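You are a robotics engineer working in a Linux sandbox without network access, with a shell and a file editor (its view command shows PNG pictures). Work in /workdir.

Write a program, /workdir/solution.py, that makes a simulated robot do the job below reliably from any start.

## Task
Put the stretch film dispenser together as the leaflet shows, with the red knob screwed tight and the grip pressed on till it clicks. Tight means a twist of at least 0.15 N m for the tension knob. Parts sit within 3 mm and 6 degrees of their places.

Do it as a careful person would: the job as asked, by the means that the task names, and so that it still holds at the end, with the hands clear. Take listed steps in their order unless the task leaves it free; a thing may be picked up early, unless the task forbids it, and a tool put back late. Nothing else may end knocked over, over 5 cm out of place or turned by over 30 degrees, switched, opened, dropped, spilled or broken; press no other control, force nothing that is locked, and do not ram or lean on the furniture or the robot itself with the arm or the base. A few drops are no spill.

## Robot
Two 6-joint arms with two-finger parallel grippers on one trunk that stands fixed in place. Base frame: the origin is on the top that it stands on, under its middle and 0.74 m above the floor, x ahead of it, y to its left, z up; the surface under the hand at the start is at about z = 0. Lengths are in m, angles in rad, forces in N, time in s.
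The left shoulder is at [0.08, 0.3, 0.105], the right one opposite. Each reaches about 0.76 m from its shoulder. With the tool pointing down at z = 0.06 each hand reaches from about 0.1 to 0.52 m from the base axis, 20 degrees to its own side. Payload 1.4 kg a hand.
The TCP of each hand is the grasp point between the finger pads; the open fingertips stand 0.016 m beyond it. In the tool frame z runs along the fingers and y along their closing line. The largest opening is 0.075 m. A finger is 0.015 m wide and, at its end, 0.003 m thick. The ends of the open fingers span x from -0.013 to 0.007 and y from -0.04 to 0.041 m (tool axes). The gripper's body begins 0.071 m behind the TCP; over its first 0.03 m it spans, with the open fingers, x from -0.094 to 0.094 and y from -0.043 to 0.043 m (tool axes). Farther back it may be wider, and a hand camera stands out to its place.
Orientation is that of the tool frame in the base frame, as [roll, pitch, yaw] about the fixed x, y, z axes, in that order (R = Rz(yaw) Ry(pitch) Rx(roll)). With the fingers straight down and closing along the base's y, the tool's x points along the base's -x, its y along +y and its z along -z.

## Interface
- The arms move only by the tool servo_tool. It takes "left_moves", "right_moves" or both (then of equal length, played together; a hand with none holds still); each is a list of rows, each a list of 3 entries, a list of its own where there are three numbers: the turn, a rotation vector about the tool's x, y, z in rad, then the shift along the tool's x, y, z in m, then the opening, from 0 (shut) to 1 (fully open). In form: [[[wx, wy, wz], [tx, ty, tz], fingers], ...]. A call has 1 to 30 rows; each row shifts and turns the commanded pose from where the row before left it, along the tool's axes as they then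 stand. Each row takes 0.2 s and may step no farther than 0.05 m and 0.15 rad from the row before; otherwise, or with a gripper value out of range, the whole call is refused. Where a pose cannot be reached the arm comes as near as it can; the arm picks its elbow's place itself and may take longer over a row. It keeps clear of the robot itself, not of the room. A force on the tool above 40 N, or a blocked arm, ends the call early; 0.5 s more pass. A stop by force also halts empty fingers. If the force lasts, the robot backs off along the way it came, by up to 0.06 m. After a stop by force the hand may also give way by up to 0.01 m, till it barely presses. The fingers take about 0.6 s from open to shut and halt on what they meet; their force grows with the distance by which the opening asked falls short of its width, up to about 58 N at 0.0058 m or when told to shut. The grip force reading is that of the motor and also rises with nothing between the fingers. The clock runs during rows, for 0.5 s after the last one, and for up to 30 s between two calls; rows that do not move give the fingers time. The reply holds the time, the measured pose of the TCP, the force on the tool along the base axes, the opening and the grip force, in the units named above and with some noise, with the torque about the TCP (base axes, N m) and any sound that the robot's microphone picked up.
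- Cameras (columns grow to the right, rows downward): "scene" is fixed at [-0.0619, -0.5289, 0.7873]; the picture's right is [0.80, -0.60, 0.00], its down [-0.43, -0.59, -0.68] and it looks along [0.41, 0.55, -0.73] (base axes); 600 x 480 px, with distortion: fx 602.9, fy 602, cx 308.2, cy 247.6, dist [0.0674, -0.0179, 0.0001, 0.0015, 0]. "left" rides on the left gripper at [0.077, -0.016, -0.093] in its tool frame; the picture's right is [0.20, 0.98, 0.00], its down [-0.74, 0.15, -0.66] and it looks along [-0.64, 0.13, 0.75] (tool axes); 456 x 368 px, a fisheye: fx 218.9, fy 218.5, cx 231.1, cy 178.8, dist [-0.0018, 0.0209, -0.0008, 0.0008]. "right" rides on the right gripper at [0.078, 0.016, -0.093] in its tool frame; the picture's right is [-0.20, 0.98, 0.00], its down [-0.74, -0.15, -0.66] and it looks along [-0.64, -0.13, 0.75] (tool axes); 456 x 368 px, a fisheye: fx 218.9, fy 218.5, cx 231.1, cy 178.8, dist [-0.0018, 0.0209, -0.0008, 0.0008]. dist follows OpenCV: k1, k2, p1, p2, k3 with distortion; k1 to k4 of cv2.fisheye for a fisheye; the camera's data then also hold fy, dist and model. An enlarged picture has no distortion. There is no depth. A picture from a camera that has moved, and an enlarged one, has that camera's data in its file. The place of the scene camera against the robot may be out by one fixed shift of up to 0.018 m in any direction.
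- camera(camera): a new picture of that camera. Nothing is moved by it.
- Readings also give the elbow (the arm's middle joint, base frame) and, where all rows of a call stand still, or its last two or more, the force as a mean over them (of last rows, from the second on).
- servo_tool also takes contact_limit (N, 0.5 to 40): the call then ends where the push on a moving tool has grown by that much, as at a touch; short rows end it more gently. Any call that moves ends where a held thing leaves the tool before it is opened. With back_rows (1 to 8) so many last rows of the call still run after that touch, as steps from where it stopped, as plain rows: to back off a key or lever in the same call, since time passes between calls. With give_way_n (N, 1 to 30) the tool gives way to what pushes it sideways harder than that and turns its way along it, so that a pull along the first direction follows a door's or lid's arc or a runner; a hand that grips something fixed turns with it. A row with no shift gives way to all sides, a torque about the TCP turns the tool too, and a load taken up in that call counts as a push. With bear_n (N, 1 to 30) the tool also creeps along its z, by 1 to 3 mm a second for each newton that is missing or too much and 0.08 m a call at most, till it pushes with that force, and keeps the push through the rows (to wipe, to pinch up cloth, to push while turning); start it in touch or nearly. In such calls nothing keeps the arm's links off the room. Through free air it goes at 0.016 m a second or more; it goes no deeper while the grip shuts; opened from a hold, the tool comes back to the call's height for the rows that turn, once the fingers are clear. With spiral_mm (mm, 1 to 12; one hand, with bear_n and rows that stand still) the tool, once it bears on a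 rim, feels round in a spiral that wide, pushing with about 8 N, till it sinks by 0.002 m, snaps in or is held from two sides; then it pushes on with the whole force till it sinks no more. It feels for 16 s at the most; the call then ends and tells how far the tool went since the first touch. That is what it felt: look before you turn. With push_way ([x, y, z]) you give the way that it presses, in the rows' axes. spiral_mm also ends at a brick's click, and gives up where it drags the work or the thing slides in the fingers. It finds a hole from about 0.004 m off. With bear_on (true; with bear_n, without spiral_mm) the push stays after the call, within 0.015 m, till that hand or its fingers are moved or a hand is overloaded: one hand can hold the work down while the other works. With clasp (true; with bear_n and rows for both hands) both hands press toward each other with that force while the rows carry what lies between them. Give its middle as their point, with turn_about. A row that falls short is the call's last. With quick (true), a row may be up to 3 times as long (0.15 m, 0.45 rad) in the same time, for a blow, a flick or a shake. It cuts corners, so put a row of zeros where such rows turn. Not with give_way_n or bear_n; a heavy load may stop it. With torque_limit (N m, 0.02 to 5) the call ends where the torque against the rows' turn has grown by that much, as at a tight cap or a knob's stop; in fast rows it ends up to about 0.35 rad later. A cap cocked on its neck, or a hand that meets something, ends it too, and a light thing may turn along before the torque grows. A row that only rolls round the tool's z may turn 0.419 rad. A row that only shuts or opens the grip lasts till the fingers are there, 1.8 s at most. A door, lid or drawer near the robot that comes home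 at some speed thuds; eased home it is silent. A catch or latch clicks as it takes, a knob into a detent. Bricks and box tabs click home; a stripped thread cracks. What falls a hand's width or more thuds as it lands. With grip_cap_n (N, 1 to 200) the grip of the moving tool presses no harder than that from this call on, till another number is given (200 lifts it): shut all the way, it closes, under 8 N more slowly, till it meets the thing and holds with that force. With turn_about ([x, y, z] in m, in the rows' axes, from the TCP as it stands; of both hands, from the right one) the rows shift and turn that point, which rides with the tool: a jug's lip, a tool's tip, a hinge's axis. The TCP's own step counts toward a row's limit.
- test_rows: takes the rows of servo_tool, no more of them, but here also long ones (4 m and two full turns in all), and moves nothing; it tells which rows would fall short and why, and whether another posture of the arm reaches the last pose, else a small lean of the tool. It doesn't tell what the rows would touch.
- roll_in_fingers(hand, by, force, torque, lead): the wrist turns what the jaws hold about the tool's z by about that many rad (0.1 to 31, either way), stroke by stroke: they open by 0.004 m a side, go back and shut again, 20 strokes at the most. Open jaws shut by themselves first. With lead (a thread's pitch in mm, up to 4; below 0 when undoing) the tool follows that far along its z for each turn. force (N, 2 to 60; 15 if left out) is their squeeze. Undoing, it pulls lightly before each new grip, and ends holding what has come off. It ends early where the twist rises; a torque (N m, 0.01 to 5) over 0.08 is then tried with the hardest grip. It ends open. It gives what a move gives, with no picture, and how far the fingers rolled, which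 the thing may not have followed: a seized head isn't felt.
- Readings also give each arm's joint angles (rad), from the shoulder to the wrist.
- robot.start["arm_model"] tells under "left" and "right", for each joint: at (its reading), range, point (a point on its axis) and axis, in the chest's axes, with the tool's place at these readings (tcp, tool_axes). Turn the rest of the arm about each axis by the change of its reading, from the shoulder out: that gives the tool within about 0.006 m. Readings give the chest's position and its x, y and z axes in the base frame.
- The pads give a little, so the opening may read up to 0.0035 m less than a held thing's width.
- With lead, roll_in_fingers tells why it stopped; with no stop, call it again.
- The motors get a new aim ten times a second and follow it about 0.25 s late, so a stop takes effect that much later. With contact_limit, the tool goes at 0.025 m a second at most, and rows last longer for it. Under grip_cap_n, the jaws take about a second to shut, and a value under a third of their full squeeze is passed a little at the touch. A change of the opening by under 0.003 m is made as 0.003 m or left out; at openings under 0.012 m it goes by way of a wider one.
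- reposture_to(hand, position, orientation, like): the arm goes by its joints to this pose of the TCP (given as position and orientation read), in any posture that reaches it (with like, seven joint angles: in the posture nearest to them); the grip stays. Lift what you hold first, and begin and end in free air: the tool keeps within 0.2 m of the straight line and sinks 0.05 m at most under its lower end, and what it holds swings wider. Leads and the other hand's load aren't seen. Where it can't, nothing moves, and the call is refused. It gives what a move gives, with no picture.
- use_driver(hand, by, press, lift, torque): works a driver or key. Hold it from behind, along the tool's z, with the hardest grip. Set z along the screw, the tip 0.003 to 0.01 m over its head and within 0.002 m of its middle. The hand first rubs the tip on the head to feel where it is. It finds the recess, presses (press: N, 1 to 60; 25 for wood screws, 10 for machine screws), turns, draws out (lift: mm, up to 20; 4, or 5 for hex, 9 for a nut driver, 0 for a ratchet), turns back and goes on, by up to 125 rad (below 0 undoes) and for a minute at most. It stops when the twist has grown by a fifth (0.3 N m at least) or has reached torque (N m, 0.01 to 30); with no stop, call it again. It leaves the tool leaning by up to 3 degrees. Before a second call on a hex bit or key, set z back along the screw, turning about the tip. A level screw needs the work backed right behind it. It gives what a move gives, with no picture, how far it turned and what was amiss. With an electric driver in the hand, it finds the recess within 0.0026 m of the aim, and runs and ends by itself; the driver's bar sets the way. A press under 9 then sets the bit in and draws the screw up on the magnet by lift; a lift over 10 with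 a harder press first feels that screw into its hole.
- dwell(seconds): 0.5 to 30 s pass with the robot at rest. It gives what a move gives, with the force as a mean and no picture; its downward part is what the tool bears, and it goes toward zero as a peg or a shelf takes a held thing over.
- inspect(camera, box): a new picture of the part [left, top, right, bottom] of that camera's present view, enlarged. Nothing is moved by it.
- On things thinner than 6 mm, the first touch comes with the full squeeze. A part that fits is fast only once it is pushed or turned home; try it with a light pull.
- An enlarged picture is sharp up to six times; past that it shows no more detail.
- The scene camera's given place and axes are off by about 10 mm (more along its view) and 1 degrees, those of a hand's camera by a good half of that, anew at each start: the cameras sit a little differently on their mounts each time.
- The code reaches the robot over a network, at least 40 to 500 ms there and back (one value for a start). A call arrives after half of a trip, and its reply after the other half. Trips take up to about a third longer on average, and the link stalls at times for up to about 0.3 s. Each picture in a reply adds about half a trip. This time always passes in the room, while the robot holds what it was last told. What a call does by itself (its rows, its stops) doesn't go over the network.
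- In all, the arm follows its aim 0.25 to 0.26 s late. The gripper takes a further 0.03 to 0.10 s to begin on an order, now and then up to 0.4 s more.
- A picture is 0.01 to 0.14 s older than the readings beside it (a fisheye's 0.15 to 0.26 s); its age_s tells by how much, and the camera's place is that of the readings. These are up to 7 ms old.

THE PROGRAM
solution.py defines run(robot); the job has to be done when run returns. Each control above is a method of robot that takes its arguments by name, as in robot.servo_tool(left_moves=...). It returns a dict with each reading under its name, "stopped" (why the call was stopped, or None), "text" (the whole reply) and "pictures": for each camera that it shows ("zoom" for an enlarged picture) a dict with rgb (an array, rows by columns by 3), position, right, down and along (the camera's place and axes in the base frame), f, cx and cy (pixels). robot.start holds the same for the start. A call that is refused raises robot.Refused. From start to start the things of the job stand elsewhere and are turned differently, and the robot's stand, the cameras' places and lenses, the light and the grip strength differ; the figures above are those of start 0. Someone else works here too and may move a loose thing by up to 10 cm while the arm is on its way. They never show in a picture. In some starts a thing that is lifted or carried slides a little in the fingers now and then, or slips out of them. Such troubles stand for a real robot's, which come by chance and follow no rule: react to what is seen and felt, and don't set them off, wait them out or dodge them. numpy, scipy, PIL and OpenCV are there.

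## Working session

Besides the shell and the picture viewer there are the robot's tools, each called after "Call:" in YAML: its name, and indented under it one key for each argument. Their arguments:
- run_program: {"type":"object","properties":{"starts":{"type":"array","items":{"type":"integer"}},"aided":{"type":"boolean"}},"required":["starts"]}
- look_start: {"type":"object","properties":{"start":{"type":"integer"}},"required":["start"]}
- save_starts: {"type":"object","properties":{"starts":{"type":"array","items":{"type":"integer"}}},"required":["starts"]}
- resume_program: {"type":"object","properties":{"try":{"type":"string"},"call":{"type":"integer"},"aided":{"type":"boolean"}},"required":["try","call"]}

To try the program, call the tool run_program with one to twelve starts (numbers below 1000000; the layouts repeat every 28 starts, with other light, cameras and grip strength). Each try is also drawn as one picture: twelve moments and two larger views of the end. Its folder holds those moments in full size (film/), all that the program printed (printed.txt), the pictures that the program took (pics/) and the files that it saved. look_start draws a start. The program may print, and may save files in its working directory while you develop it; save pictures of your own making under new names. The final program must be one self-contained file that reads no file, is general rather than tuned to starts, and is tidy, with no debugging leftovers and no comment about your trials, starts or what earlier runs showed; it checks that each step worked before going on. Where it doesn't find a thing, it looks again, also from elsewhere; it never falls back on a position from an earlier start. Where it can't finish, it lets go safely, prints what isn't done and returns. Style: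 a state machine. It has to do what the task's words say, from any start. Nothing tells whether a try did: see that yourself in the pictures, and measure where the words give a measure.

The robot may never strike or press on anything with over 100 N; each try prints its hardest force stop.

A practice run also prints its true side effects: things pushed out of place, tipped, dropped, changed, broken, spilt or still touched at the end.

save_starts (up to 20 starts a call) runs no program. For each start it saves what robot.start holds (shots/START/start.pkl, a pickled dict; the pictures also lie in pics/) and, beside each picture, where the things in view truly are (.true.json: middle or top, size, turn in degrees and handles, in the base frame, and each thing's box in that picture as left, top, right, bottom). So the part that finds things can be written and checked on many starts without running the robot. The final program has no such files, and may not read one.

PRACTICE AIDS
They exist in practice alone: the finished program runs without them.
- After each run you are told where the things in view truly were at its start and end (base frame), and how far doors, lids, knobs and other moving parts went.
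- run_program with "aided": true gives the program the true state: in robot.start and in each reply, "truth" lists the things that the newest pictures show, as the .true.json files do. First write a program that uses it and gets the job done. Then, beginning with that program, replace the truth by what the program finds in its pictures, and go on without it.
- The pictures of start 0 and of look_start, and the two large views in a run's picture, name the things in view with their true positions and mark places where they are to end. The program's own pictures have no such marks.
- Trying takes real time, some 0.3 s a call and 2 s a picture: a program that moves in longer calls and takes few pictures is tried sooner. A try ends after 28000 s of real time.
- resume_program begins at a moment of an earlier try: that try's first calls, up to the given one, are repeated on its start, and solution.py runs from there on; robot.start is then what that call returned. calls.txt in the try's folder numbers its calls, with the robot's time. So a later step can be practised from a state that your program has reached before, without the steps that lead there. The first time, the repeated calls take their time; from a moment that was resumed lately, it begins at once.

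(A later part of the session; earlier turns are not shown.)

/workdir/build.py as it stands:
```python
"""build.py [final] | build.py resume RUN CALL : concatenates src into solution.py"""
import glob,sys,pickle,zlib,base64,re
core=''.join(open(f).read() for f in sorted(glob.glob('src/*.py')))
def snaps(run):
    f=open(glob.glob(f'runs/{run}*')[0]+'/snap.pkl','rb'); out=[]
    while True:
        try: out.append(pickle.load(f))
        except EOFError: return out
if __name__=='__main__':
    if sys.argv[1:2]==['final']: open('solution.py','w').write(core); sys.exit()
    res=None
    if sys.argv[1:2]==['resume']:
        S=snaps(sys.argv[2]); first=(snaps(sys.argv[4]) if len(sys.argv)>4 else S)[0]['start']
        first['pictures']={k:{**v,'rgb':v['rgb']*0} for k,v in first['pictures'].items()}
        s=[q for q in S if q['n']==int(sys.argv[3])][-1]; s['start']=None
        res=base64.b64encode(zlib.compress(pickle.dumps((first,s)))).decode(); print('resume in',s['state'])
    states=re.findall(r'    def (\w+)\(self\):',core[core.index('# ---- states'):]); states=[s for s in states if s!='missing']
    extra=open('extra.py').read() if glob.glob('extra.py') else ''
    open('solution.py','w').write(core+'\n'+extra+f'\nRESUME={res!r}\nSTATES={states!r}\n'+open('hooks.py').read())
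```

```bash
cd /workdir && python3 build.py && wc -l src/*.py solution.py && cat extra.py | head
```

```text
   130 src/a_geom.py
   136 src/b_things.py
   196 src/c_vision.py
   205 src/d_arm.py
   121 src/e_room.py
   142 src/f_sight.py
   773 src/g_job.py
  1827 solution.py
  3530 total
```

Call:
run_program:
  starts: [36,44,39,35,40,43,45,46,47,56]
  aided: false

```text
start 36: the program ran to its end; ended at 896 s after 505 calls; force stops 0; side effects: none; picture: runs/023_start36/film.png
truly, at the start (base frame, m): brake disc middle [0.413, 0.074, 0.017], turned 141.0 degrees; black core plug middle [0.388, 0.493, 0.026], turned -75.0 degrees; stretch film roll middle [0.369, 0.415, 0.062], turned 180.0 degrees; orange core plug middle [0.446, -0.097, 0.027], turned -105.0 degrees; thrust collar middle [0.45, -0.022, 0.017], turned 115.0 degrees; tension knob middle [0.393, -0.265, 0.025], turned 89.0 degrees; rubber grip middle [0.303, -0.253, 0.029], turned -1.0 degrees; orange t-shirt middle [0.597, -0.247, 0.04], its own corners (two of the hem, then the upper outer ends) [[0.553, -0.254, 0.006], [0.598, -0.255, 0.005], [0.652, -0.325, 0.005], [0.584, -0.137, 0.005]], the middle of its top edge [0.644, -0.232, 0.006], 19% lying open; white clothes tub middle [0.599, -0.24, 0.038], turned -90.0 degrees; dispenser frame middle [0.325, 0.215, 0.09], turned -180.0 degrees; grey work board middle [0.325, 0.15, 0.009], turned -90.0 degrees; bundle of card pads middle [0.606, 0.67, 0.014], turned -87.0 degrees
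truly, at the end (base frame, m): black core plug middle [0.367, 0.214, 0.042], turned -30.0 degrees; stretch film roll middle [0.367, 0.214, 0.085], turned 130.0 degrees; orange core plug middle [0.367, 0.214, 0.129], turned -93.0 degrees; thrust collar middle [0.367, 0.214, 0.148], turned 143.0 degrees; tension knob middle [0.367, 0.215, 0.165], turned 174.0 degrees; rubber grip middle [0.269, 0.216, 0.075], turned -166.0 degrees; dispenser frame middle [0.325, 0.215, 0.09], turned 179.0 degrees; grey work board middle [0.325, 0.15, 0.009], turned -90.0 degrees; leaflet middle [0.599, 0.18, 0.133], turned -90.0 degrees; orange t-shirt middle [0.597, -0.247, 0.04], its own corners (two of the hem, then the upper outer ends) [[0.553, -0.254, 0.006], [0.598, -0.255, 0.005], [0.652, -0.325, 0.005], [0.584, -0.137, 0.005]], the middle of its top edge [0.644, -0.232, 0.006], 19% lying open
Setback: there is too little room round the black core plug
Setback: the thrust collar was not seen where it had been
The dispenser is put together.

start 44: the program ran to its end; ended at 1030 s after 597 calls; force stops 0; side effects: none; picture: runs/023_start44/film.png
truly, at the start (base frame, m): brake disc middle [0.382, 0.164, 0.017], turned -111.0 degrees; black core plug middle [0.325, 0.3, 0.026], turned -90.0 degrees; stretch film roll middle [0.407, 0.299, 0.062], turned 160.0 degrees; orange core plug middle [0.374, -0.414, 0.027], turned -70.0 degrees; thrust collar middle [0.468, 0.086, 0.017], turned -61.0 degrees; tension knob middle [0.426, -0.227, 0.025], turned 26.0 degrees; rubber grip middle [0.328, -0.303, 0.029], turned 46.0 degrees; orange t-shirt middle [0.599, -0.401, 0.04], its own corners (two of the hem, then the upper outer ends) [[0.555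, -0.407, 0.006], [0.6, -0.408, 0.005], [0.654, -0.478, 0.005], [0.587, -0.29, 0.005]], the middle of its top edge [0.646, -0.385, 0.006], 19% lying open; white clothes tub middle [0.601, -0.393, 0.038], turned -90.0 degrees; dispenser frame middle [0.325, 0.065, 0.09], turned -180.0 degrees; bundle of card pads middle [0.606, 0.52, 0.014], turned -87.0 degrees; grey work board middle [0.325, 0.0, 0.009], turned -90.0 degrees; leaflet middle [0.599, 0.03, 0.133], turned -90.0 degrees
truly, at the end (base frame, m): brake disc middle [0.368, 0.064, 0.024], turned -115.0 degrees; black core plug middle [0.367, 0.065, 0.042], turned -121.0 degrees; stretch film roll middle [0.367, 0.065, 0.085], turned 120.0 degrees; orange core plug middle [0.368, 0.064, 0.129], turned -25.0 degrees; thrust collar middle [0.368, 0.064, 0.148], turned -67.0 degrees; tension knob middle [0.367, 0.064, 0.165], turned -29.0 degrees; rubber grip middle [0.269, 0.066, 0.075], turned -165.0 degrees; dispenser frame middle [0.325, 0.065, 0.09], turned 179.0 degrees; orange t-shirt middle [0.599, -0.401, 0.04], its own corners (two of the hem, then the upper outer ends) [[0.555, -0.407, 0.006], [0.6, -0.408, 0.005], [0.654, -0.478, 0.005], [0.587, -0.29, 0.005]], the middle of its top edge [0.646, -0.385, 0.006], 19% lying open; white clothes tub middle [0.601, -0.393, 0.038], turned -90.0 degrees; bundle of card pads middle [0.606, 0.52, 0.014], turned -87.0 degrees
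Setback: the thrust collar is not in the hand
The dispenser is put together.

start 39: the program ran to its end; ended at 1034 s after 598 calls; force stops 0; side effects: none; picture: runs/023_start39/film.png
truly, at the start (base frame, m): brake disc middle [0.305, 0.2, 0.017], turned -90.0 degrees; black core plug middle [0.397, 0.371, 0.026], turned 155.0 degrees; stretch film roll middle [0.415, 0.268, 0.062], turned -90.0 degrees; orange core plug middle [0.453, -0.273, 0.027], turned -23.0 degrees; thrust collar middle [0.448, 0.075, 0.017], turned 33.0 degrees; tension knob middle [0.363, -0.245, 0.025], turned 177.0 degrees; rubber grip middle [0.403, -0.367, 0.029], turned -133.0 degrees; orange t-shirt middle [0.604, -0.391, 0.04], its own corners (two of the hem, then the upper outer ends) [[0.56, -0.397, 0.006], [0.605, -0.399, 0.005], [0.658, -0.469, 0.005], [0.591, -0.281, 0.005]], the middle of its top edge [0.65, -0.376, 0.006], 19% lying open; white clothes tub middle [0.606, -0.384, 0.038], turned -90.0 degrees; dispenser frame middle [0.325, 0.065, 0.09], turned -180.0 degrees; grey work board middle [0.325, 0.0, 0.009], turned -90.0 degrees; bundle of card pads middle [0.606, 0.52, 0.014], turned -87.0 degrees; leaflet middle [0.599, 0.03, 0.133], turned -90.0 degrees
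truly, at the end (base frame, m): black core plug middle [0.368, 0.065, 0.042], turned 122.0 degrees; stretch film roll middle [0.367, 0.065, 0.085], turned -127.0 degrees; orange core plug middle [0.368, 0.065, 0.129], turned 22.0 degrees; thrust collar middle [0.368, 0.064, 0.148], turned 9.0 degrees; tension knob middle [0.368, 0.064, 0.165], turned 147.0 degrees; rubber grip middle [0.27, 0.066, 0.075], turned -76.0 degrees; orange t-shirt middle [0.604, -0.391, 0.04], its own corners (two of the hem, then the upper outer ends) [[0.56, -0.397, 0.006], [0.605, -0.399, 0.005], [0.658, -0.469, 0.005], [0.591, -0.281, 0.005]], the middle of its top edge [0.65, -0.376, 0.006], 19% lying open; dispenser frame middle [0.326, 0.065, 0.09], turned 179.0 degrees; white clothes tub middle [0.606, -0.384, 0.038], turned -90.0 degrees; bundle of card pads middle [0.606, 0.52, 0.014], turned -87.0 degrees
Setback: the thrust collar was not seen where it had been
The dispenser is put together.

start 35: the program ran to its end; ended at 1404 s after 704 calls; force stops 0; side effects: none; picture: runs/023_start35/film.png
truly, at the start (base frame, m): brake disc middle [0.305, 0.2, 0.017], turned -90.0 degrees; black core plug middle [0.425, 0.353, 0.026], turned 103.0 degrees; stretch film roll middle [0.402, 0.247, 0.062], turned 158.0 degrees; orange core plug middle [0.381, -0.412, 0.027], turned -98.0 degrees; thrust collar middle [0.456, -0.178, 0.017], turned -113.0 degrees; tension knob middle [0.395, -0.254, 0.025], turned 18.0 degrees; rubber grip middle [0.394, -0.334, 0.029], turned 126.0 degrees; orange t-shirt middle [0.597, -0.397, 0.04], its own corners (two of the hem, then the upper outer ends) [[0.553, -0.404, 0.006], [0.598, -0.405, 0.005], [0.652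, -0.475, 0.005], [0.584, -0.287, 0.005]], the middle of its top edge [0.644, -0.382, 0.006], 19% lying open; white clothes tub middle [0.599, -0.39, 0.038], turned -90.0 degrees; dispenser frame middle [0.325, 0.065, 0.09], turned -180.0 degrees; grey work board middle [0.325, 0.0, 0.009], turned -90.0 degrees; bundle of card pads middle [0.606, 0.52, 0.014], turned -87.0 degrees; leaflet middle [0.599, 0.03, 0.133], turned -90.0 degrees
truly, at the end (base frame, m): black core plug middle [0.368, 0.065, 0.042], turned 69.0 degrees; stretch film roll middle [0.368, 0.065, 0.085], turned 138.0 degrees; orange core plug middle [0.368, 0.064, 0.129], turned 5.0 degrees; thrust collar middle [0.368, 0.064, 0.148], turned -60.0 degrees; tension knob middle [0.368, 0.064, 0.165], turned -93.0 degrees; rubber grip middle [0.27, 0.066, 0.075], turned 38.0 degrees; orange t-shirt middle [0.597, -0.397, 0.04], its own corners (two of the hem, then the upper outer ends) [[0.553, -0.404, 0.006], [0.598, -0.405, 0.005], [0.652, -0.475, 0.005], [0.584, -0.287, 0.005]], the middle of its top edge [0.644, -0.382, 0.006], 19% lying open; white clothes tub middle [0.599, -0.39, 0.038], turned -90.0 degrees; dispenser frame middle [0.326, 0.065, 0.09], turned 179.0 degrees; bundle of card pads middle [0.606, 0.52, 0.014], turned -87.0 degrees
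Setback: the orange core plug is not in the hand
Setback: the thrust collar does not sit well in the hand
Setback: the thrust collar is not in the hand
Setback: the rubber grip is not in the hand
The dispenser is put together.

start 40: the program ran to its end; ended at 873 s after 498 calls; force stops 0; side effects: none; picture: runs/023_start40/film.png
truly, at the start (base frame, m): brake disc middle [0.459, 0.012, 0.017], turned 174.0 degrees; black core plug middle [0.325, 0.35, 0.026], turned -90.0 degrees; stretch film roll middle [0.439, 0.303, 0.062], turned 65.0 degrees; orange core plug middle [0.324, -0.209, 0.027], turned -160.0 degrees; thrust collar middle [0.342, 0.004, 0.017], turned -150.0 degrees; tension knob middle [0.314, -0.349, 0.025], turned 165.0 degrees; rubber grip middle [0.438, -0.376, 0.027], turned -28.0 degrees; dispenser frame middle [0.325, 0.115, 0.09], turned -180.0 degrees; orange t-shirt middle [0.604, -0.37, 0.04], its own corners (two of the hem, then the upper outer ends) [[0.56, -0.377, 0.006], [0.605, -0.377, 0.005], [0.66, -0.446, 0.005], [0.588, -0.26, 0.005]], the middle of its top edge [0.65, -0.353, 0.006], 19% lying open; white clothes tub middle [0.605, -0.362, 0.038], turned -89.0 degrees; grey work board middle [0.325, 0.05, 0.009], turned -90.0 degrees; leaflet middle [0.599, 0.08, 0.133], turned -90.0 degrees; bundle of card pads middle [0.606, 0.57, 0.014], turned -87.0 degrees
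truly, at the end (base frame, m): brake disc middle [0.368, 0.116, 0.024], turned 156.0 degrees; black core plug middle [0.368, 0.116, 0.042], turned -128.0 degrees; stretch film roll middle [0.368, 0.117, 0.085], turned 21.0 degrees; orange core plug middle [0.369, 0.116, 0.129], turned -137.0 degrees; thrust collar middle [0.369, 0.117, 0.148], turned -157.0 degrees; tension knob middle [0.368, 0.116, 0.165], turned 162.0 degrees; rubber grip middle [0.27, 0.116, 0.075], turned -35.0 degrees; dispenser frame middle [0.326, 0.116, 0.09], turned -180.0 degrees; orange t-shirt middle [0.604, -0.37, 0.04], its own corners (two of the hem, then the upper outer ends) [[0.56, -0.377, 0.006], [0.605, -0.377, 0.005], [0.66, -0.446, 0.005], [0.588, -0.26, 0.005]], the middle of its top edge [0.65, -0.353, 0.006], 19% lying open; white clothes tub middle [0.605, -0.362, 0.038], turned -89.0 degrees; grey work board middle [0.325, 0.05, 0.009], turned -90.0 degrees; bundle of card pads middle [0.606, 0.57, 0.014], turned -87.0 degrees
Setback: the stretch film roll was not seen where it had been
The dispenser is put together.

start 43: the program ran to its end; ended at 955 s after 535 calls; force stops 0; side effects: none; picture: runs/023_start43/film.png
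truly, at the start (base frame, m): brake disc middle [0.419, 0.202, 0.017], turned -177.0 degrees; black core plug middle [0.381, 0.421, 0.026], turned 126.0 degrees; stretch film roll middle [0.415, 0.275, 0.062], turned -90.0 degrees; orange core plug middle [0.357, -0.27, 0.027], turned 74.0 degrees; thrust collar middle [0.32, 0.003, 0.017], turned -112.0 degrees; tension knob middle [0.39, -0.358, 0.025], turned -146.0 degrees; rubber grip middle [0.457, -0.256, 0.029], turned -122.0 degrees; orange t-shirt middle [0.597, -0.347, 0.04], its own corners (two of the hem, then the upper outer ends) [[0.553, -0.354, 0.006], [0.598, -0.355, 0.005], [0.652, -0.425, 0.005], [0.584, -0.237, 0.005]], the middle of its top edge [0.644, -0.332, 0.006], 19% lying open; white clothes tub middle [0.599, -0.34, 0.038], turned -90.0 degrees; grey work board middle [0.325, 0.05, 0.009], turned -90.0 degrees; bundle of card pads middle [0.606, 0.57, 0.014], turned -87.0 degrees; dispenser frame middle [0.325, 0.115, 0.09], turned -180.0 degrees; leaflet middle [0.599, 0.08, 0.133], turned -90.0 degrees
truly, at the end (base frame, m): black core plug middle [0.367, 0.115, 0.042], turned 76.0 degrees; stretch film roll middle [0.367, 0.115, 0.085], turned -111.0 degrees; orange core plug middle [0.367, 0.114, 0.129], turned 145.0 degrees; thrust collar middle [0.368, 0.114, 0.148], turned -109.0 degrees; tension knob middle [0.367, 0.114, 0.165], turned -85.0 degrees; rubber grip middle [0.269, 0.116, 0.075], turned -14.0 degrees; dispenser frame middle [0.325, 0.115, 0.09], turned 179.0 degrees; orange t-shirt middle [0.597, -0.347, 0.04], its own corners (two of the hem, then the upper outer ends) [[0.553, -0.354, 0.006], [0.598, -0.355, 0.005], [0.652, -0.425, 0.005], [0.584, -0.237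, 0.005]], the middle of its top edge [0.644, -0.332, 0.006], 19% lying open; white clothes tub middle [0.599, -0.34, 0.038], turned -90.0 degrees; grey work board middle [0.325, 0.05, 0.009], turned -90.0 degrees; bundle of card pads middle [0.606, 0.57, 0.014], turned -87.0 degrees
Setback: the brake disc was not seen where it had been
Setback: the orange core plug is not in the hand
The dispenser is put together.

start 45: the program ran to its end; ended at 1019 s after 586 calls; force stops 0; side effects: none; picture: runs/023_start45/film.png
truly, at the start (base frame, m): brake disc middle [0.46, 0.131, 0.017], turned 95.0 degrees; black core plug middle [0.415, 0.367, 0.026], turned -1.0 degrees; stretch film roll middle [0.437, 0.281, 0.062], turned -109.0 degrees; orange core plug middle [0.446, -0.349, 0.027], turned 79.0 degrees; thrust collar middle [0.463, -0.049, 0.017], turned 77.0 degrees; tension knob middle [0.372, -0.18, 0.025], turned 52.0 degrees; rubber grip middle [0.361, -0.335, 0.029], turned -151.0 degrees; dispenser frame middle [0.325, 0.115, 0.09], turned -180.0 degrees; orange t-shirt middle [0.597, -0.347, 0.04], its own corners (two of the hem, then the upper outer ends) [[0.553, -0.354, 0.006], [0.598, -0.355, 0.005], [0.652, -0.425, 0.005], [0.584, -0.237, 0.005]], the middle of its top edge [0.644, -0.332, 0.006], 19% lying open; white clothes tub middle [0.599, -0.34, 0.038], turned -90.0 degrees; grey work board middle [0.325, 0.05, 0.009], turned -90.0 degrees; leaflet middle [0.599, 0.08, 0.133], turned -90.0 degrees; bundle of card pads middle [0.606, 0.57, 0.014], turned -87.0 degrees
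truly, at the end (base frame, m): brake disc middle [0.367, 0.115, 0.024], turned 89.0 degrees; black core plug middle [0.367, 0.114, 0.042], turned 30.0 degrees; stretch film roll middle [0.367, 0.115, 0.085], turned -137.0 degrees; orange core plug middle [0.367, 0.115, 0.129], turned 163.0 degrees; thrust collar middle [0.367, 0.114, 0.148], turned 60.0 degrees; tension knob middle [0.367, 0.114, 0.165], turned 39.0 degrees; rubber grip middle [0.269, 0.116, 0.075], turned -150.0 degrees; orange t-shirt middle [0.597, -0.347, 0.04], its own corners (two of the hem, then the upper outer ends) [[0.553, -0.354, 0.006], [0.598, -0.355, 0.005], [0.652, -0.425, 0.005], [0.584, -0.237, 0.005]], the middle of its top edge [0.644, -0.332, 0.006], 19% lying open; dispenser frame middle [0.325, 0.115, 0.09], turned 179.0 degrees; white clothes tub middle [0.599, -0.34, 0.038], turned -90.0 degrees; grey work board middle [0.325, 0.05, 0.009], turned -90.0 degrees
Setback: the stretch film roll is not in the hand
The dispenser is put together.

start 46: the program ran to its end; ended at 846 s after 508 calls; force stops 0; side effects: none; picture: runs/023_start46/film.png
truly, at the start (base frame, m): brake disc middle [0.454, 0.128, 0.017], turned -18.0 degrees; black core plug middle [0.39, 0.392, 0.026], turned 2.0 degrees; stretch film roll middle [0.421, 0.293, 0.062], turned 100.0 degrees; orange core plug middle [0.446, -0.186, 0.027], turned -135.0 degrees; thrust collar middle [0.426, 0.042, 0.017], turned -111.0 degrees; tension knob middle [0.369, -0.179, 0.025], turned 12.0 degrees; rubber grip middle [0.385, -0.324, 0.029], turned -34.0 degrees; dispenser frame middle [0.325, 0.115, 0.09], turned -180.0 degrees; orange t-shirt middle [0.597, -0.347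, 0.04], its own corners (two of the hem, then the upper outer ends) [[0.553, -0.354, 0.006], [0.598, -0.355, 0.005], [0.652, -0.425, 0.005], [0.584, -0.237, 0.005]], the middle of its top edge [0.644, -0.332, 0.006], 19% lying open; white clothes tub middle [0.599, -0.34, 0.038], turned -90.0 degrees; grey work board middle [0.325, 0.05, 0.009], turned -90.0 degrees; leaflet middle [0.599, 0.08, 0.133], turned -90.0 degrees; bundle of card pads middle [0.606, 0.57, 0.014], turned -87.0 degrees
truly, at the end (base frame, m): brake disc middle [0.367, 0.116, 0.024], turned -17.0 degrees; black core plug middle [0.367, 0.114, 0.042], turned -43.0 degrees; stretch film roll middle [0.367, 0.114, 0.085], turned 75.0 degrees; orange core plug middle [0.367, 0.114, 0.129], turned -92.0 degrees; thrust collar middle [0.368, 0.114, 0.148], turned -151.0 degrees; tension knob middle [0.367, 0.115, 0.165], turned -23.0 degrees; rubber grip middle [0.269, 0.115, 0.075], turned -161.0 degrees; dispenser frame middle [0.325, 0.115, 0.09], turned 180.0 degrees; orange t-shirt middle [0.597, -0.347, 0.04], its own corners (two of the hem, then the upper outer ends) [[0.553, -0.354, 0.006], [0.598, -0.355, 0.005], [0.652, -0.425, 0.005], [0.584, -0.237, 0.005]], the middle of its top edge [0.644, -0.332, 0.006], 19% lying open; white clothes tub middle [0.599, -0.34, 0.038], turned -90.0 degrees; grey work board middle [0.325, 0.05, 0.009], turned -90.0 degrees
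The dispenser is put together.

start 47: the program ran to its end; ended at 802 s after 473 calls; force stops 0; side effects: none; picture: runs/023_start47/film.png
truly, at the start (base frame, m): brake disc middle [0.305, 0.25, 0.017], turned -90.0 degrees; black core plug middle [0.388, 0.371, 0.026], turned -104.0 degrees; stretch film roll middle [0.415, 0.275, 0.062], turned -90.0 degrees; orange core plug middle [0.371, -0.178, 0.027], turned -176.0 degrees; thrust collar middle [0.433, -0.022, 0.017], turned 139.0 degrees; tension knob middle [0.293, -0.223, 0.025], turned 106.0 degrees; rubber grip middle [0.403, -0.369, 0.028], turned 149.0 degrees; dispenser frame middle [0.325, 0.115, 0.09], turned -180.0 degrees; orange t-shirt middle [0.597, -0.347, 0.04], its own corners (two of the hem, then the upper outer ends) [[0.553, -0.354, 0.006], [0.598, -0.355, 0.005], [0.652, -0.425, 0.005], [0.584, -0.237, 0.005]], the middle of its top edge [0.644, -0.332, 0.006], 19% lying open; white clothes tub middle [0.599, -0.34, 0.038], turned -90.0 degrees; grey work board middle [0.325, 0.05, 0.009], turned -90.0 degrees; leaflet middle [0.599, 0.08, 0.133], turned -90.0 degrees; bundle of card pads middle [0.606, 0.57, 0.014], turned -87.0 degrees
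truly, at the end (base frame, m): brake disc middle [0.368, 0.116, 0.024], turned -108.0 degrees; black core plug middle [0.368, 0.116, 0.042], turned -72.0 degrees; stretch film roll middle [0.369, 0.116, 0.085], turned -125.0 degrees; orange core plug middle [0.369, 0.116, 0.129], turned -145.0 degrees; thrust collar middle [0.369, 0.116, 0.148], turned 128.0 degrees; tension knob middle [0.368, 0.115, 0.165], turned 102.0 degrees; rubber grip middle [0.27, 0.116, 0.075], turned -107.0 degrees; dispenser frame middle [0.326, 0.116, 0.09], turned 180.0 degrees; orange t-shirt middle [0.597, -0.347, 0.04], its own corners (two of the hem, then the upper outer ends) [[0.553, -0.354, 0.006], [0.598, -0.355, 0.005], [0.652, -0.425, 0.005], [0.584, -0.237, 0.005]], the middle of its top edge [0.644, -0.332, 0.006], 19% lying open; white clothes tub middle [0.599, -0.34, 0.038], turned -90.0 degrees; grey work board middle [0.325, 0.05, 0.009], turned -90.0 degrees; bundle of card pads middle [0.606, 0.57, 0.014], turned -87.0 degrees
The dispenser is put together.

start 56: the program ran to its end; ended at 938 s after 523 calls; force stops 0; side effects: none; picture: runs/023_start56/film.png
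truly, at the start (base frame, m): brake disc middle [0.428, 0.012, 0.017], turned 66.0 degrees; black core plug middle [0.325, 0.35, 0.026], turned -90.0 degrees; stretch film roll middle [0.42, 0.303, 0.062], turned 77.0 degrees; orange core plug middle [0.46, -0.35, 0.027], turned -67.0 degrees; thrust collar middle [0.298, 0.036, 0.017], turned -39.0 degrees; tension knob middle [0.411, -0.182, 0.025], turned -159.0 degrees; rubber grip middle [0.361, -0.325, 0.029], turned -114.0 degrees; dispenser frame middle [0.325, 0.115, 0.09], turned -180.0 degrees; orange t-shirt middle [0.597, -0.347, 0.04], its own corners (two of the hem, then the upper outer ends) [[0.553, -0.354, 0.006], [0.598, -0.355, 0.005], [0.652, -0.425, 0.005], [0.584, -0.237, 0.005]], the middle of its top edge [0.644, -0.332, 0.006], 19% lying open; white clothes tub middle [0.599, -0.34, 0.038], turned -90.0 degrees; grey work board middle [0.325, 0.05, 0.009], turned -90.0 degrees; leaflet middle [0.599, 0.08, 0.133], turned -90.0 degrees; bundle of card pads middle [0.606, 0.57, 0.014], turned -87.0 degrees
truly, at the end (base frame, m): black core plug middle [0.368, 0.114, 0.042], turned -133.0 degrees; stretch film roll middle [0.368, 0.114, 0.085], turned 45.0 degrees; orange core plug middle [0.368, 0.114, 0.129], turned 1.0 degrees; thrust collar middle [0.368, 0.113, 0.148], turned -125.0 degrees; tension knob middle [0.367, 0.114, 0.165], turned -142.0 degrees; rubber grip middle [0.269, 0.116, 0.075], turned -74.0 degrees; dispenser frame middle [0.325, 0.115, 0.09], turned 179.0 degrees; orange t-shirt middle [0.597, -0.347, 0.04], its own corners (two of the hem, then the upper outer ends) [[0.553, -0.354, 0.006], [0.598, -0.355, 0.005], [0.652, -0.425, 0.005], [0.584, -0.237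, 0.005]], the middle of its top edge [0.644, -0.332, 0.006], 19% lying open; white clothes tub middle [0.599, -0.34, 0.038], turned -90.0 degrees; grey work board middle [0.325, 0.05, 0.009], turned -90.0 degrees; bundle of card pads middle [0.606, 0.57, 0.014], turned -87.0 degrees
Setback: the thrust collar is not in the hand
The dispenser is put together.
```

```bash
cd /workdir && mkdir -p v/src_023 && cp src/*.py v/src_023/ && python3 sm.py 023 | head -120
```

```text
023_start35 S@40 bra@58 bla@96 str@134 ora@187 STOP#199 [the orange core plug is not in the hand] R S@199 ora@204 > ora@224 ora@227 thr@264 > thr@284 STOP#296 [the thrust collar does not sit well in the hand] R > [the thrust collar is not in the hand] R S@298 thr@303 ten@336 > ten@356 rub@617 STOP#629 [the rubber grip is not in the hand] R S@629 rub@639 w w P #699snap | strokes 36 END calls 704 cpu 119.18511457
023_start36 S@38 bra@62 bla@98 [there is too little room round the black core plug] R bla@103 str@143 ora@197 ora@200 thr@237 no:242_see_loose [the thrust collar was not seen where it had been] R thr@245 ten@276 no:280_see_loose > ten@296 rub@444 rub@447 w P #500snap | strokes 18 END calls 505 cpu 77.281532629
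023_start39 S@36 bra@53 bla@91 str@129 no:134_see_loose [the thrust collar was not seen where it had been] R str@138 ora@191 > ora@210 thr@244 ten@276 > ten@295 rub@536 w w P #593snap | strokes 33 END calls 598 cpu 92.959384148
023_start40 S@35 bra@52 bla@90 str@130 no:133_see_loose no:136_see_loose [the stretch film roll was not seen where it had been] R S@136 str@139 ora@191 thr@228 ten@262 ten@265 > ten@283 rub@435 no:458_see_frame no:461_see_from_side w P #493snap | strokes 18 END calls 498 cpu 73.704230821
023_start43 S@35 bra@53 no:058_see_loose [the brake disc was not seen where it had been] R bra@61 bla@98 str@137 ora@192 > STOP#205 [the orange core plug is not in the hand] R S@205 ora@211 > ora@230 thr@267 ten@301 > ten@319 rub@472 no:494_see_frame no:495_see_rod P #530snap | strokes 18 END calls 535 cpu 86.700814963
023_start44 S@41 bra@60 bla@97 str@137 ora@192 > ora@212 ora@217 thr@251 STOP#264 [the thrust collar is not in the hand] R S@264 thr@267 ten@297 > ten@317 rub@535 w P #592snap | strokes 29 END calls 597 cpu 88.483532173
023_start45 S@39 bra@57 bla@94 str@132 STOP#145 [the stretch film roll is not in the hand] R S@145 str@148 ora@200 no:204_see_loose > ora@220 thr@254 ten@287 > ten@306 rub@522 rub@525 P #581snap | strokes 29 END calls 586 cpu 94.603682753
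023_start46 S@35 bra@54 bla@92 str@132 > str@150 ora@203 > ora@221 thr@258 ten@290 rub@447 w w w P #503snap | strokes 19 END calls 508 cpu 74.386043123
023_start47 S@39 bra@58 bla@96 str@136 ora@190 thr@227 ten@260 rub@407 rub@410 w w P #468snap | strokes 18 END calls 473 cpu 65.730159139
023_start56 S@39 bra@58 bla@93 str@133 ora@186 no:190_see_loose > ora@206 thr@243 STOP#253 [the thrust collar is not in the hand] R S@253 thr@258 ten@291 > ten@308 rub@459 rub@462 w w P #518snap | strokes 18 END calls 523 cpu 83.187670333
```

View /workdir/runs/023_start35/film.png

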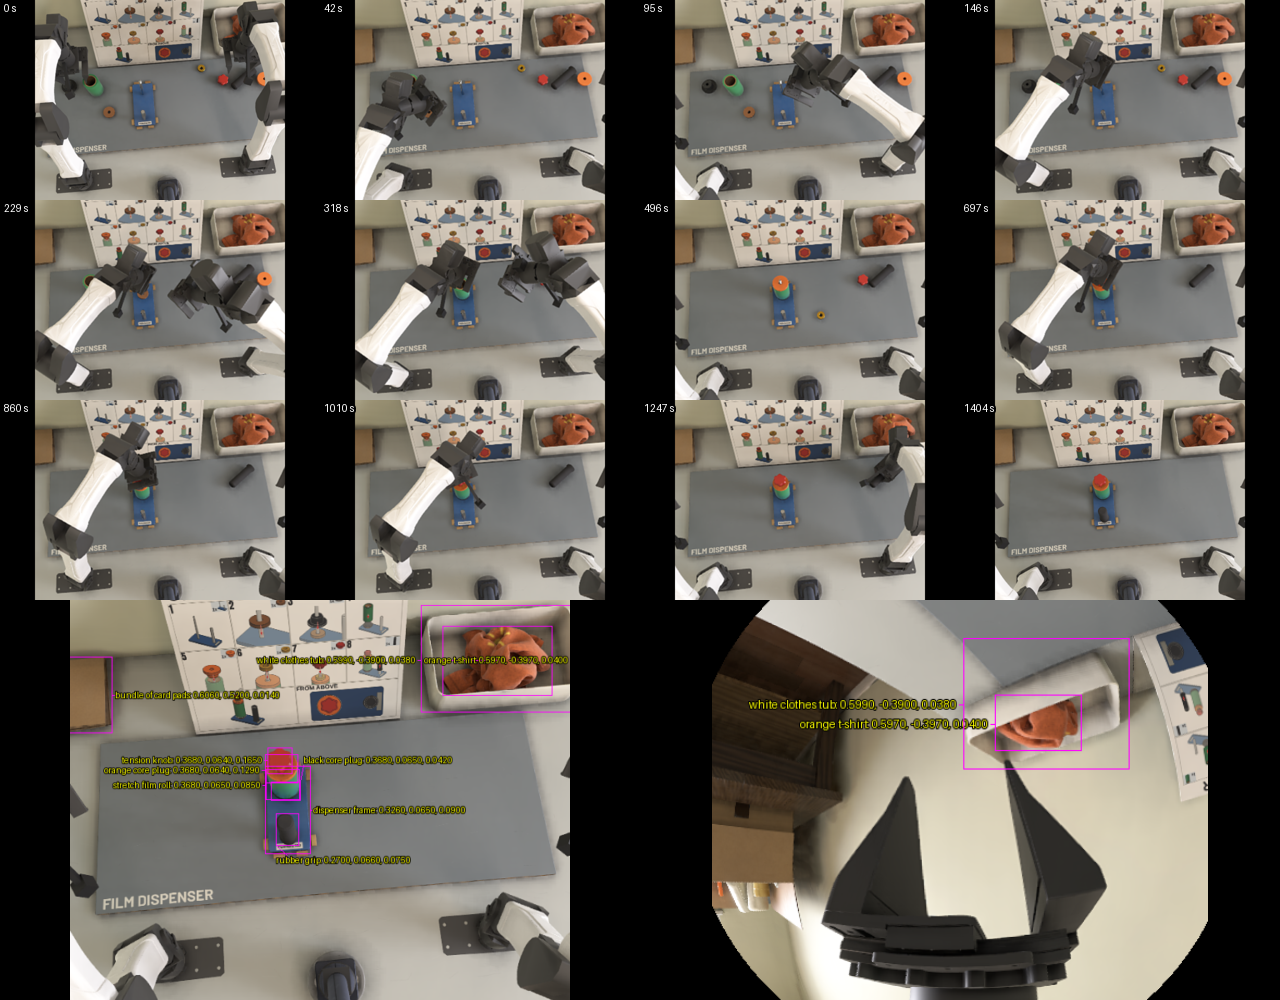

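```bash
cd /workdir && wc -c src/*.py && cat src/a_geom.py src/b_things.py
```

```text
 2980 src/a_geom.py
 7595 src/b_things.py
10145 src/c_vision.py
 9336 src/d_arm.py
 6239 src/e_room.py
 7599 src/f_sight.py
40992 src/g_job.py
84886 total
from collections import namedtuple
from functools import lru_cache
from itertools import product

import cv2
import numpy as np
from scipy.optimize import least_squares
from scipy.spatial.transform import Rotation

# ---------------------------------------------------------------- geometry

X, Y, Z = np.eye(3)
DEG = np.pi / 180
MM = 0.001


def unit(v):
    v = np.asarray(v, float)
    return v / (np.linalg.norm(v, axis=-1, keepdims=True) + 1e-12)


def norm(v):
    return np.linalg.norm(v, axis=-1)


def rot(w):
    return cv2.Rodrigues(np.asarray(w, float))[0]


def rotvec(R):
    return Rotation.from_matrix(R[:3, :3]).as_rotvec()


def swing(a, b):
    """The least rotation that takes direction a to direction b."""
    axis = np.cross(a, b)
    return rot(unit(axis) * np.arctan2(norm(axis), np.dot(a, b)))


def pose(p=(0, 0, 0), R=None):
    T = np.eye(4)
    T[:3, 3] = p
    if R is not None:
        T[:3, :3] = R
    return T


def inv(T):
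    return pose(-T[:3, :3].T @ T[:3, 3], T[:3, :3].T)


def apply(T, points):
    return np.asarray(points) @ T[:3, :3].T + T[:3, 3]


def twist(x):
    return pose(x[:3], rot(x[3:6]))


def untwist(T):
    return np.r_[T[:3, 3], rotvec(T)]


def turn_about(point, R):
    return pose(point - R @ point, R)


def levelled(T, point):
    """The pose set level, with this point of it kept in its place."""
    R = rot(Z * heading(T[:3, 0]))
    return pose(apply(T, point) - R @ point, R)


def wrap(a):
    return (a + np.pi) % (2 * np.pi) - np.pi


def heading(v):
    return np.arctan2(v[1], v[0])


def level(yaw):
    return np.array([np.cos(yaw), np.sin(yaw), 0.0])


def angle_about(axis, a, b):
    a, b = a - axis * (a @ axis), b - axis * (b @ axis)
    return np.arctan2(axis @ np.cross(a, b), a @ b)


def tool_axes(yaw, tilt):
    """Fingers down with the camera behind them, swung by tilt toward the heading yaw."""
    return rot(Z * yaw) @ rot(-Y * tilt) @ np.diag([-1.0, 1.0, -1.0])


def facing(T):
    """The heading yaw of a tool's pose."""
    return heading(np.cross(T[:3, 1], Z))


def lean_of(T):
    return np.arccos(np.clip(T[2, 2], -1, 1))


def lies(T):
    return 0.5 < lean_of(T) < np.pi - 0.5


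def righting_tilt(held):
    """The tool's tilt at which a part that is so held stands upright."""
    return np.arctan2(-held[0, 2], -held[2, 2])


def lean_left(held):
    """How far a part that is so held still leans when the hand, close to the board, has righted it all it can."""
    tilt = righting_tilt(held)
    return abs(tilt - np.clip(tilt, -28 * DEG, 40 * DEG))


def lathe(profile, centre=(0, 0), n=48):
    """The corners of a convex turned body; (radius, height) pairs and centre are in mm."""
    a = np.arange(n) * 2 * np.pi / n
    return MM * np.vstack([np.c_[centre[0] + r * np.cos(a), centre[1] + r * np.sin(a), np.full(n, z)]
                           for r, z in profile])


def box(xs, ys, zs):
    return np.array([[x, y, z] for x in xs for y in ys for z in zs], float)


# ---------------------------------------------------------------- the things

BOARD = 0.012
PLATE = 0.008
SPINDLE_X, SPINDLE_TOP = 0.042, 0.156
POST_X, POST_TOP = -0.056, 0.108
FULL_OPENING = 0.075
TIP = np.array([-0.002, 0.0, 0.016])

CHROMA = np.array([[1, -1, 0] / np.sqrt(2), [1, 1, -2] / np.sqrt(6)], np.float32)
HUES = {"blue": (-118, 25), "brown": (59, 12), "green": (172, 28), "orange": (60, 12), "brass": (78, 9), "red": (34, 12)}


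def puck(radius, low, high, edge):
    return lathe([(radius - edge, low), (radius, low + edge), (radius, high - edge), (radius - edge, high)])


class Kind:
    """A sort of part. Its origin is the middle of its foot, and its z is up once it is fitted.

    Given in mm: seat, the height of its foot in the frame; width, where it is gripped; tip, the height
    of the fingertips on it; waist, the height at which it is gripped if it does not stand.
    Given in degrees: tilt, how far the hand best leans with it; rests, the leans in which it can rest,
    each with the greatest lean from which it settles into that one."""

    def __init__(self, name, tone, bodies, seat=0, width=0, tip=0, waist=0, tilt=0, rests=((0, 0),), squeeze=40,
                 rod=(SPINDLE_X, SPINDLE_TOP)):
        self.name, self.tone, self.squeeze = name, tone, squeeze
        self.seat, self.width, self.tip, self.waist = seat * MM, width * MM, tip * MM, waist * MM
        self.tilt, (self.rests, self.settles) = tilt * DEG, np.array(rests).T * DEG
        self.reversible = rests[-1][0] == 90
        self.rod_x, self.rod_top = rod
        self.shape = [(tone, body) for body in bodies]
        self.corners = np.vstack(bodies)
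        self.height, self.radius = self.corners[:, 2].max(), norm(self.corners[:, :2]).max()
        self.middle = Z * self.height / 2
        self.solids = list({(0, 0, 0, round(norm(b[:, :2]).max(), 4), b[:, 2].min(), b[:, 2].max()) for b in bodies})
        self.opening = min(FULL_OPENING, 2 * self.radius + 0.017)

    def resting(self, lean):
        """Its pose on the board with its middle over the origin, leaning this far toward x."""
        R = rot(Y * lean) @ rot(Z * 30 * DEG * (lean > 0))
        return pose(Z * (BOARD - (self.corners @ R[2]).min()) - R @ self.middle * [1, 1, 0], R)

    def settled(self, T):
        """A pose of it, with its lean changed to the nearest one at rest."""
        lean = min(self.rests, key=lambda rest: abs(rest - lean_of(T)))
        return turn_about(apply(T, self.middle), swing(T[:3, 2], np.sin(lean) * level(heading(T[:3, 2])) + np.cos(lean) * Z)) @ T

    def ready(self, T):
        """Whether it rests at T in a way from which it can be picked and fitted."""
        return lean_of(T) <= 0.5 or lies(T) and self.rests[0] > 0


DISC = Kind("brake disc", "brown", [puck(22, 0, 9, 0.6)], seat=8, width=44, tip=5, waist=4.5, tilt=33,
            rests=((0, 60), (90, 90)))
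BLACK_PLUG = Kind("black core plug", "dark", [puck(29, 0, 5.5, 0.6), lathe([(18.6, 5.5), (18.6, 20.6), (16, 27)])],
                  seat=17, width=37.2, tip=12, waist=3, tilt=30, rests=((0, 60), (121, 129), (180, 180)))
ROLL = Kind("stretch film roll", "green", [puck(28.1, 0, 100, 1.3)],
            seat=22.5, width=56, tip=59, waist=58, tilt=30, rests=((0, 22), (90, 90)), squeeze=20)
ORANGE_PLUG = Kind("orange core plug", "orange", [lathe([(16, 0), (18.6, 6), (18.6, 20)]), puck(28, 20, 29, 0.6)],
                   seat=102.5, width=56, tip=25, waist=24.5, tilt=24, rests=((0, 36), (59, 106), (180, 180)))
COLLAR = Kind("thrust collar", "brass", [puck(15, 0, 9, 0.75)], seat=131.5, width=30, tip=5, waist=4.5, tilt=24,
              rests=((0, 60), (90, 90)))
KNOB = Kind("tension knob", "red",
            [puck(11, 0, 10.5, 0.5), lathe([(18.4, 10), (18.4, 21.7), (15.4, 25)])]
            + [lathe([(7.4, 10), (7.4, 21.7), (4.4, 25)], 14.1 * level(a * DEG), 24) for a in range(30, 360, 60)],
            seat=140.5, width=37.2, tip=7, waist=16.5, tilt=22, rests=((0, 28), (53, 70), (90, 106), (180, 180)))
GRIP = Kind("rubber grip", "dark", [lathe([(18.3, 0), (18.3, 6.4), (15.7, 12.3)]), lathe([(15.7, 12.3), (15.7, 107.8), (13.5, 110)])],
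            seat=8, width=31.4, tip=62, waist=62, tilt=40, rests=((91.4, 91.4), (0, 0), (180, 180)), squeeze=6, rod=(POST_X, POST_TOP))
STACK = [DISC, BLACK_PLUG, ROLL, ORANGE_PLUG, COLLAR, KNOB]
PARTS = STACK + [GRIP]

FRAME = Kind("dispenser frame", "blue",
             [np.vstack([lathe([(7.5, 0), (7.5, 7.2), (6.7, 8)], (x, y), 24) for x in (-77.5, 77.5) for y in (-32.5, 32.5)])])
LABEL = box((-82.2, -69.8), (-25.4, 25.4), [8]) * MM
RODS = [(SPINDLE_X, 0, 0, 0.005, 0, SPINDLE_TOP), (POST_X, 0, 0, 0.008, 0, POST_TOP)]
STOPS = (0, 0.0895, 0.044, 0.005, 0, 0.0055)
FRAME.solids = [(0, 0.08, 0.035, 0.005, 0, PLATE), STOPS] + RODS


def seat_of(kind, height=None):
    """A part's pose in the frame: seated, or with its foot at this height."""
    return pose([kind.rod_x, 0, kind.seat if height is None else height])


def moved(shape, T):
    return [(tone, apply(T, body)) for tone, body in shape]


def frame_shape(fitted):
    """The frame with these parts on it, as seen from above and from the side of the post."""
    shape, top = FRAME.shape + [("white", LABEL)], PLATE / MM
    for kind in STACK:
        if kind in fitted:
            shape += [(tone, b) for tone, b in moved(kind.shape, seat_of(kind)) if b[:, 2].max() > (top + 1) * MM]
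            top = (kind.seat + kind.height) / MM
    for radius, low, high in ((5, top, 136), (4, max(top, 136), SPINDLE_TOP / MM)):
        if low < high:
            shape.append(("steel", lathe([(radius, low), (radius, high - 0.5), (radius - 0.5, high)], (SPINDLE_X / MM, 0), 24)))
    if GRIP in fitted:
        return shape + moved(GRIP.shape, seat_of(GRIP))
    return shape + [("steel", lathe([(8, PLATE / MM), (8, POST_TOP / MM - 4), (5.8, POST_TOP / MM)], (POST_X / MM, 0), 24))]


def finger_shape(opening):
    """The fingers in tool axes; each row is a cross-section: z, front x, back x, thickness."""
    sections = np.array([(16, 3.8, -8.9, 2.85), (-11.8, 4.2, -29, 7.5), (-45, 6.4, -53, 19), (-60, 7, -94, 24)]) * MM
    bodies = []
    for pair in zip(sections, sections[1:]):
        for side in (-1, 1):
            body = np.array([(x, y, z) for z, front, back, thick in pair
                             for x, y in ((front, 0), (front, thick), (back, 0), (back, 0.00285))])
            body[:, 1] = side * (body[:, 1] + opening / 2 + 0.0002)
            bodies.append(body)
    return [("dark" if k < 4 else None, body) for k, body in enumerate(bodies)]


@lru_cache(maxsize=None)
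def finger_points(opening):
    """Points on the outside of the fingers, in tool axes."""
    points = []
    for z in np.linspace(0.016, -0.06, 13):
        back = np.interp(z, [-0.045, 0.016], [-0.094, -0.009])
        front, thick = np.interp(z, [0, 0.016], [0.007, 0.004]), np.interp(z, [-0.06, -0.012, 0.016], [0.027, 0.008, 0.003])
        for x in np.linspace(front, back, 2 + int((front - back) / 0.014)):
            points += [(x, side * (opening / 2 + y), z) for side in (-1, 1) for y in (0, thick)]
    return np.array(points)


# The palm, the camera's bar and the wrist, as lowest and highest corners in tool axes.
HAND_BLOCKS = np.array([[(-94, -43, -110), (7, 43, -60)], [(0, -32, -120), (98, 32, -90)], [(-84, -40, -205), (-4, 40, -110)]]) * MM
HAND_POINTS = np.vstack([box(*np.linspace(low, high, 5).T[:2], (low[2], high[2])) for low, high in HAND_BLOCKS])
ROD_POINTS = np.array([(x, 0, z, radius) for x, _, _, radius, _, top in RODS for z in np.linspace(0.02, top - radius, 20)])
```

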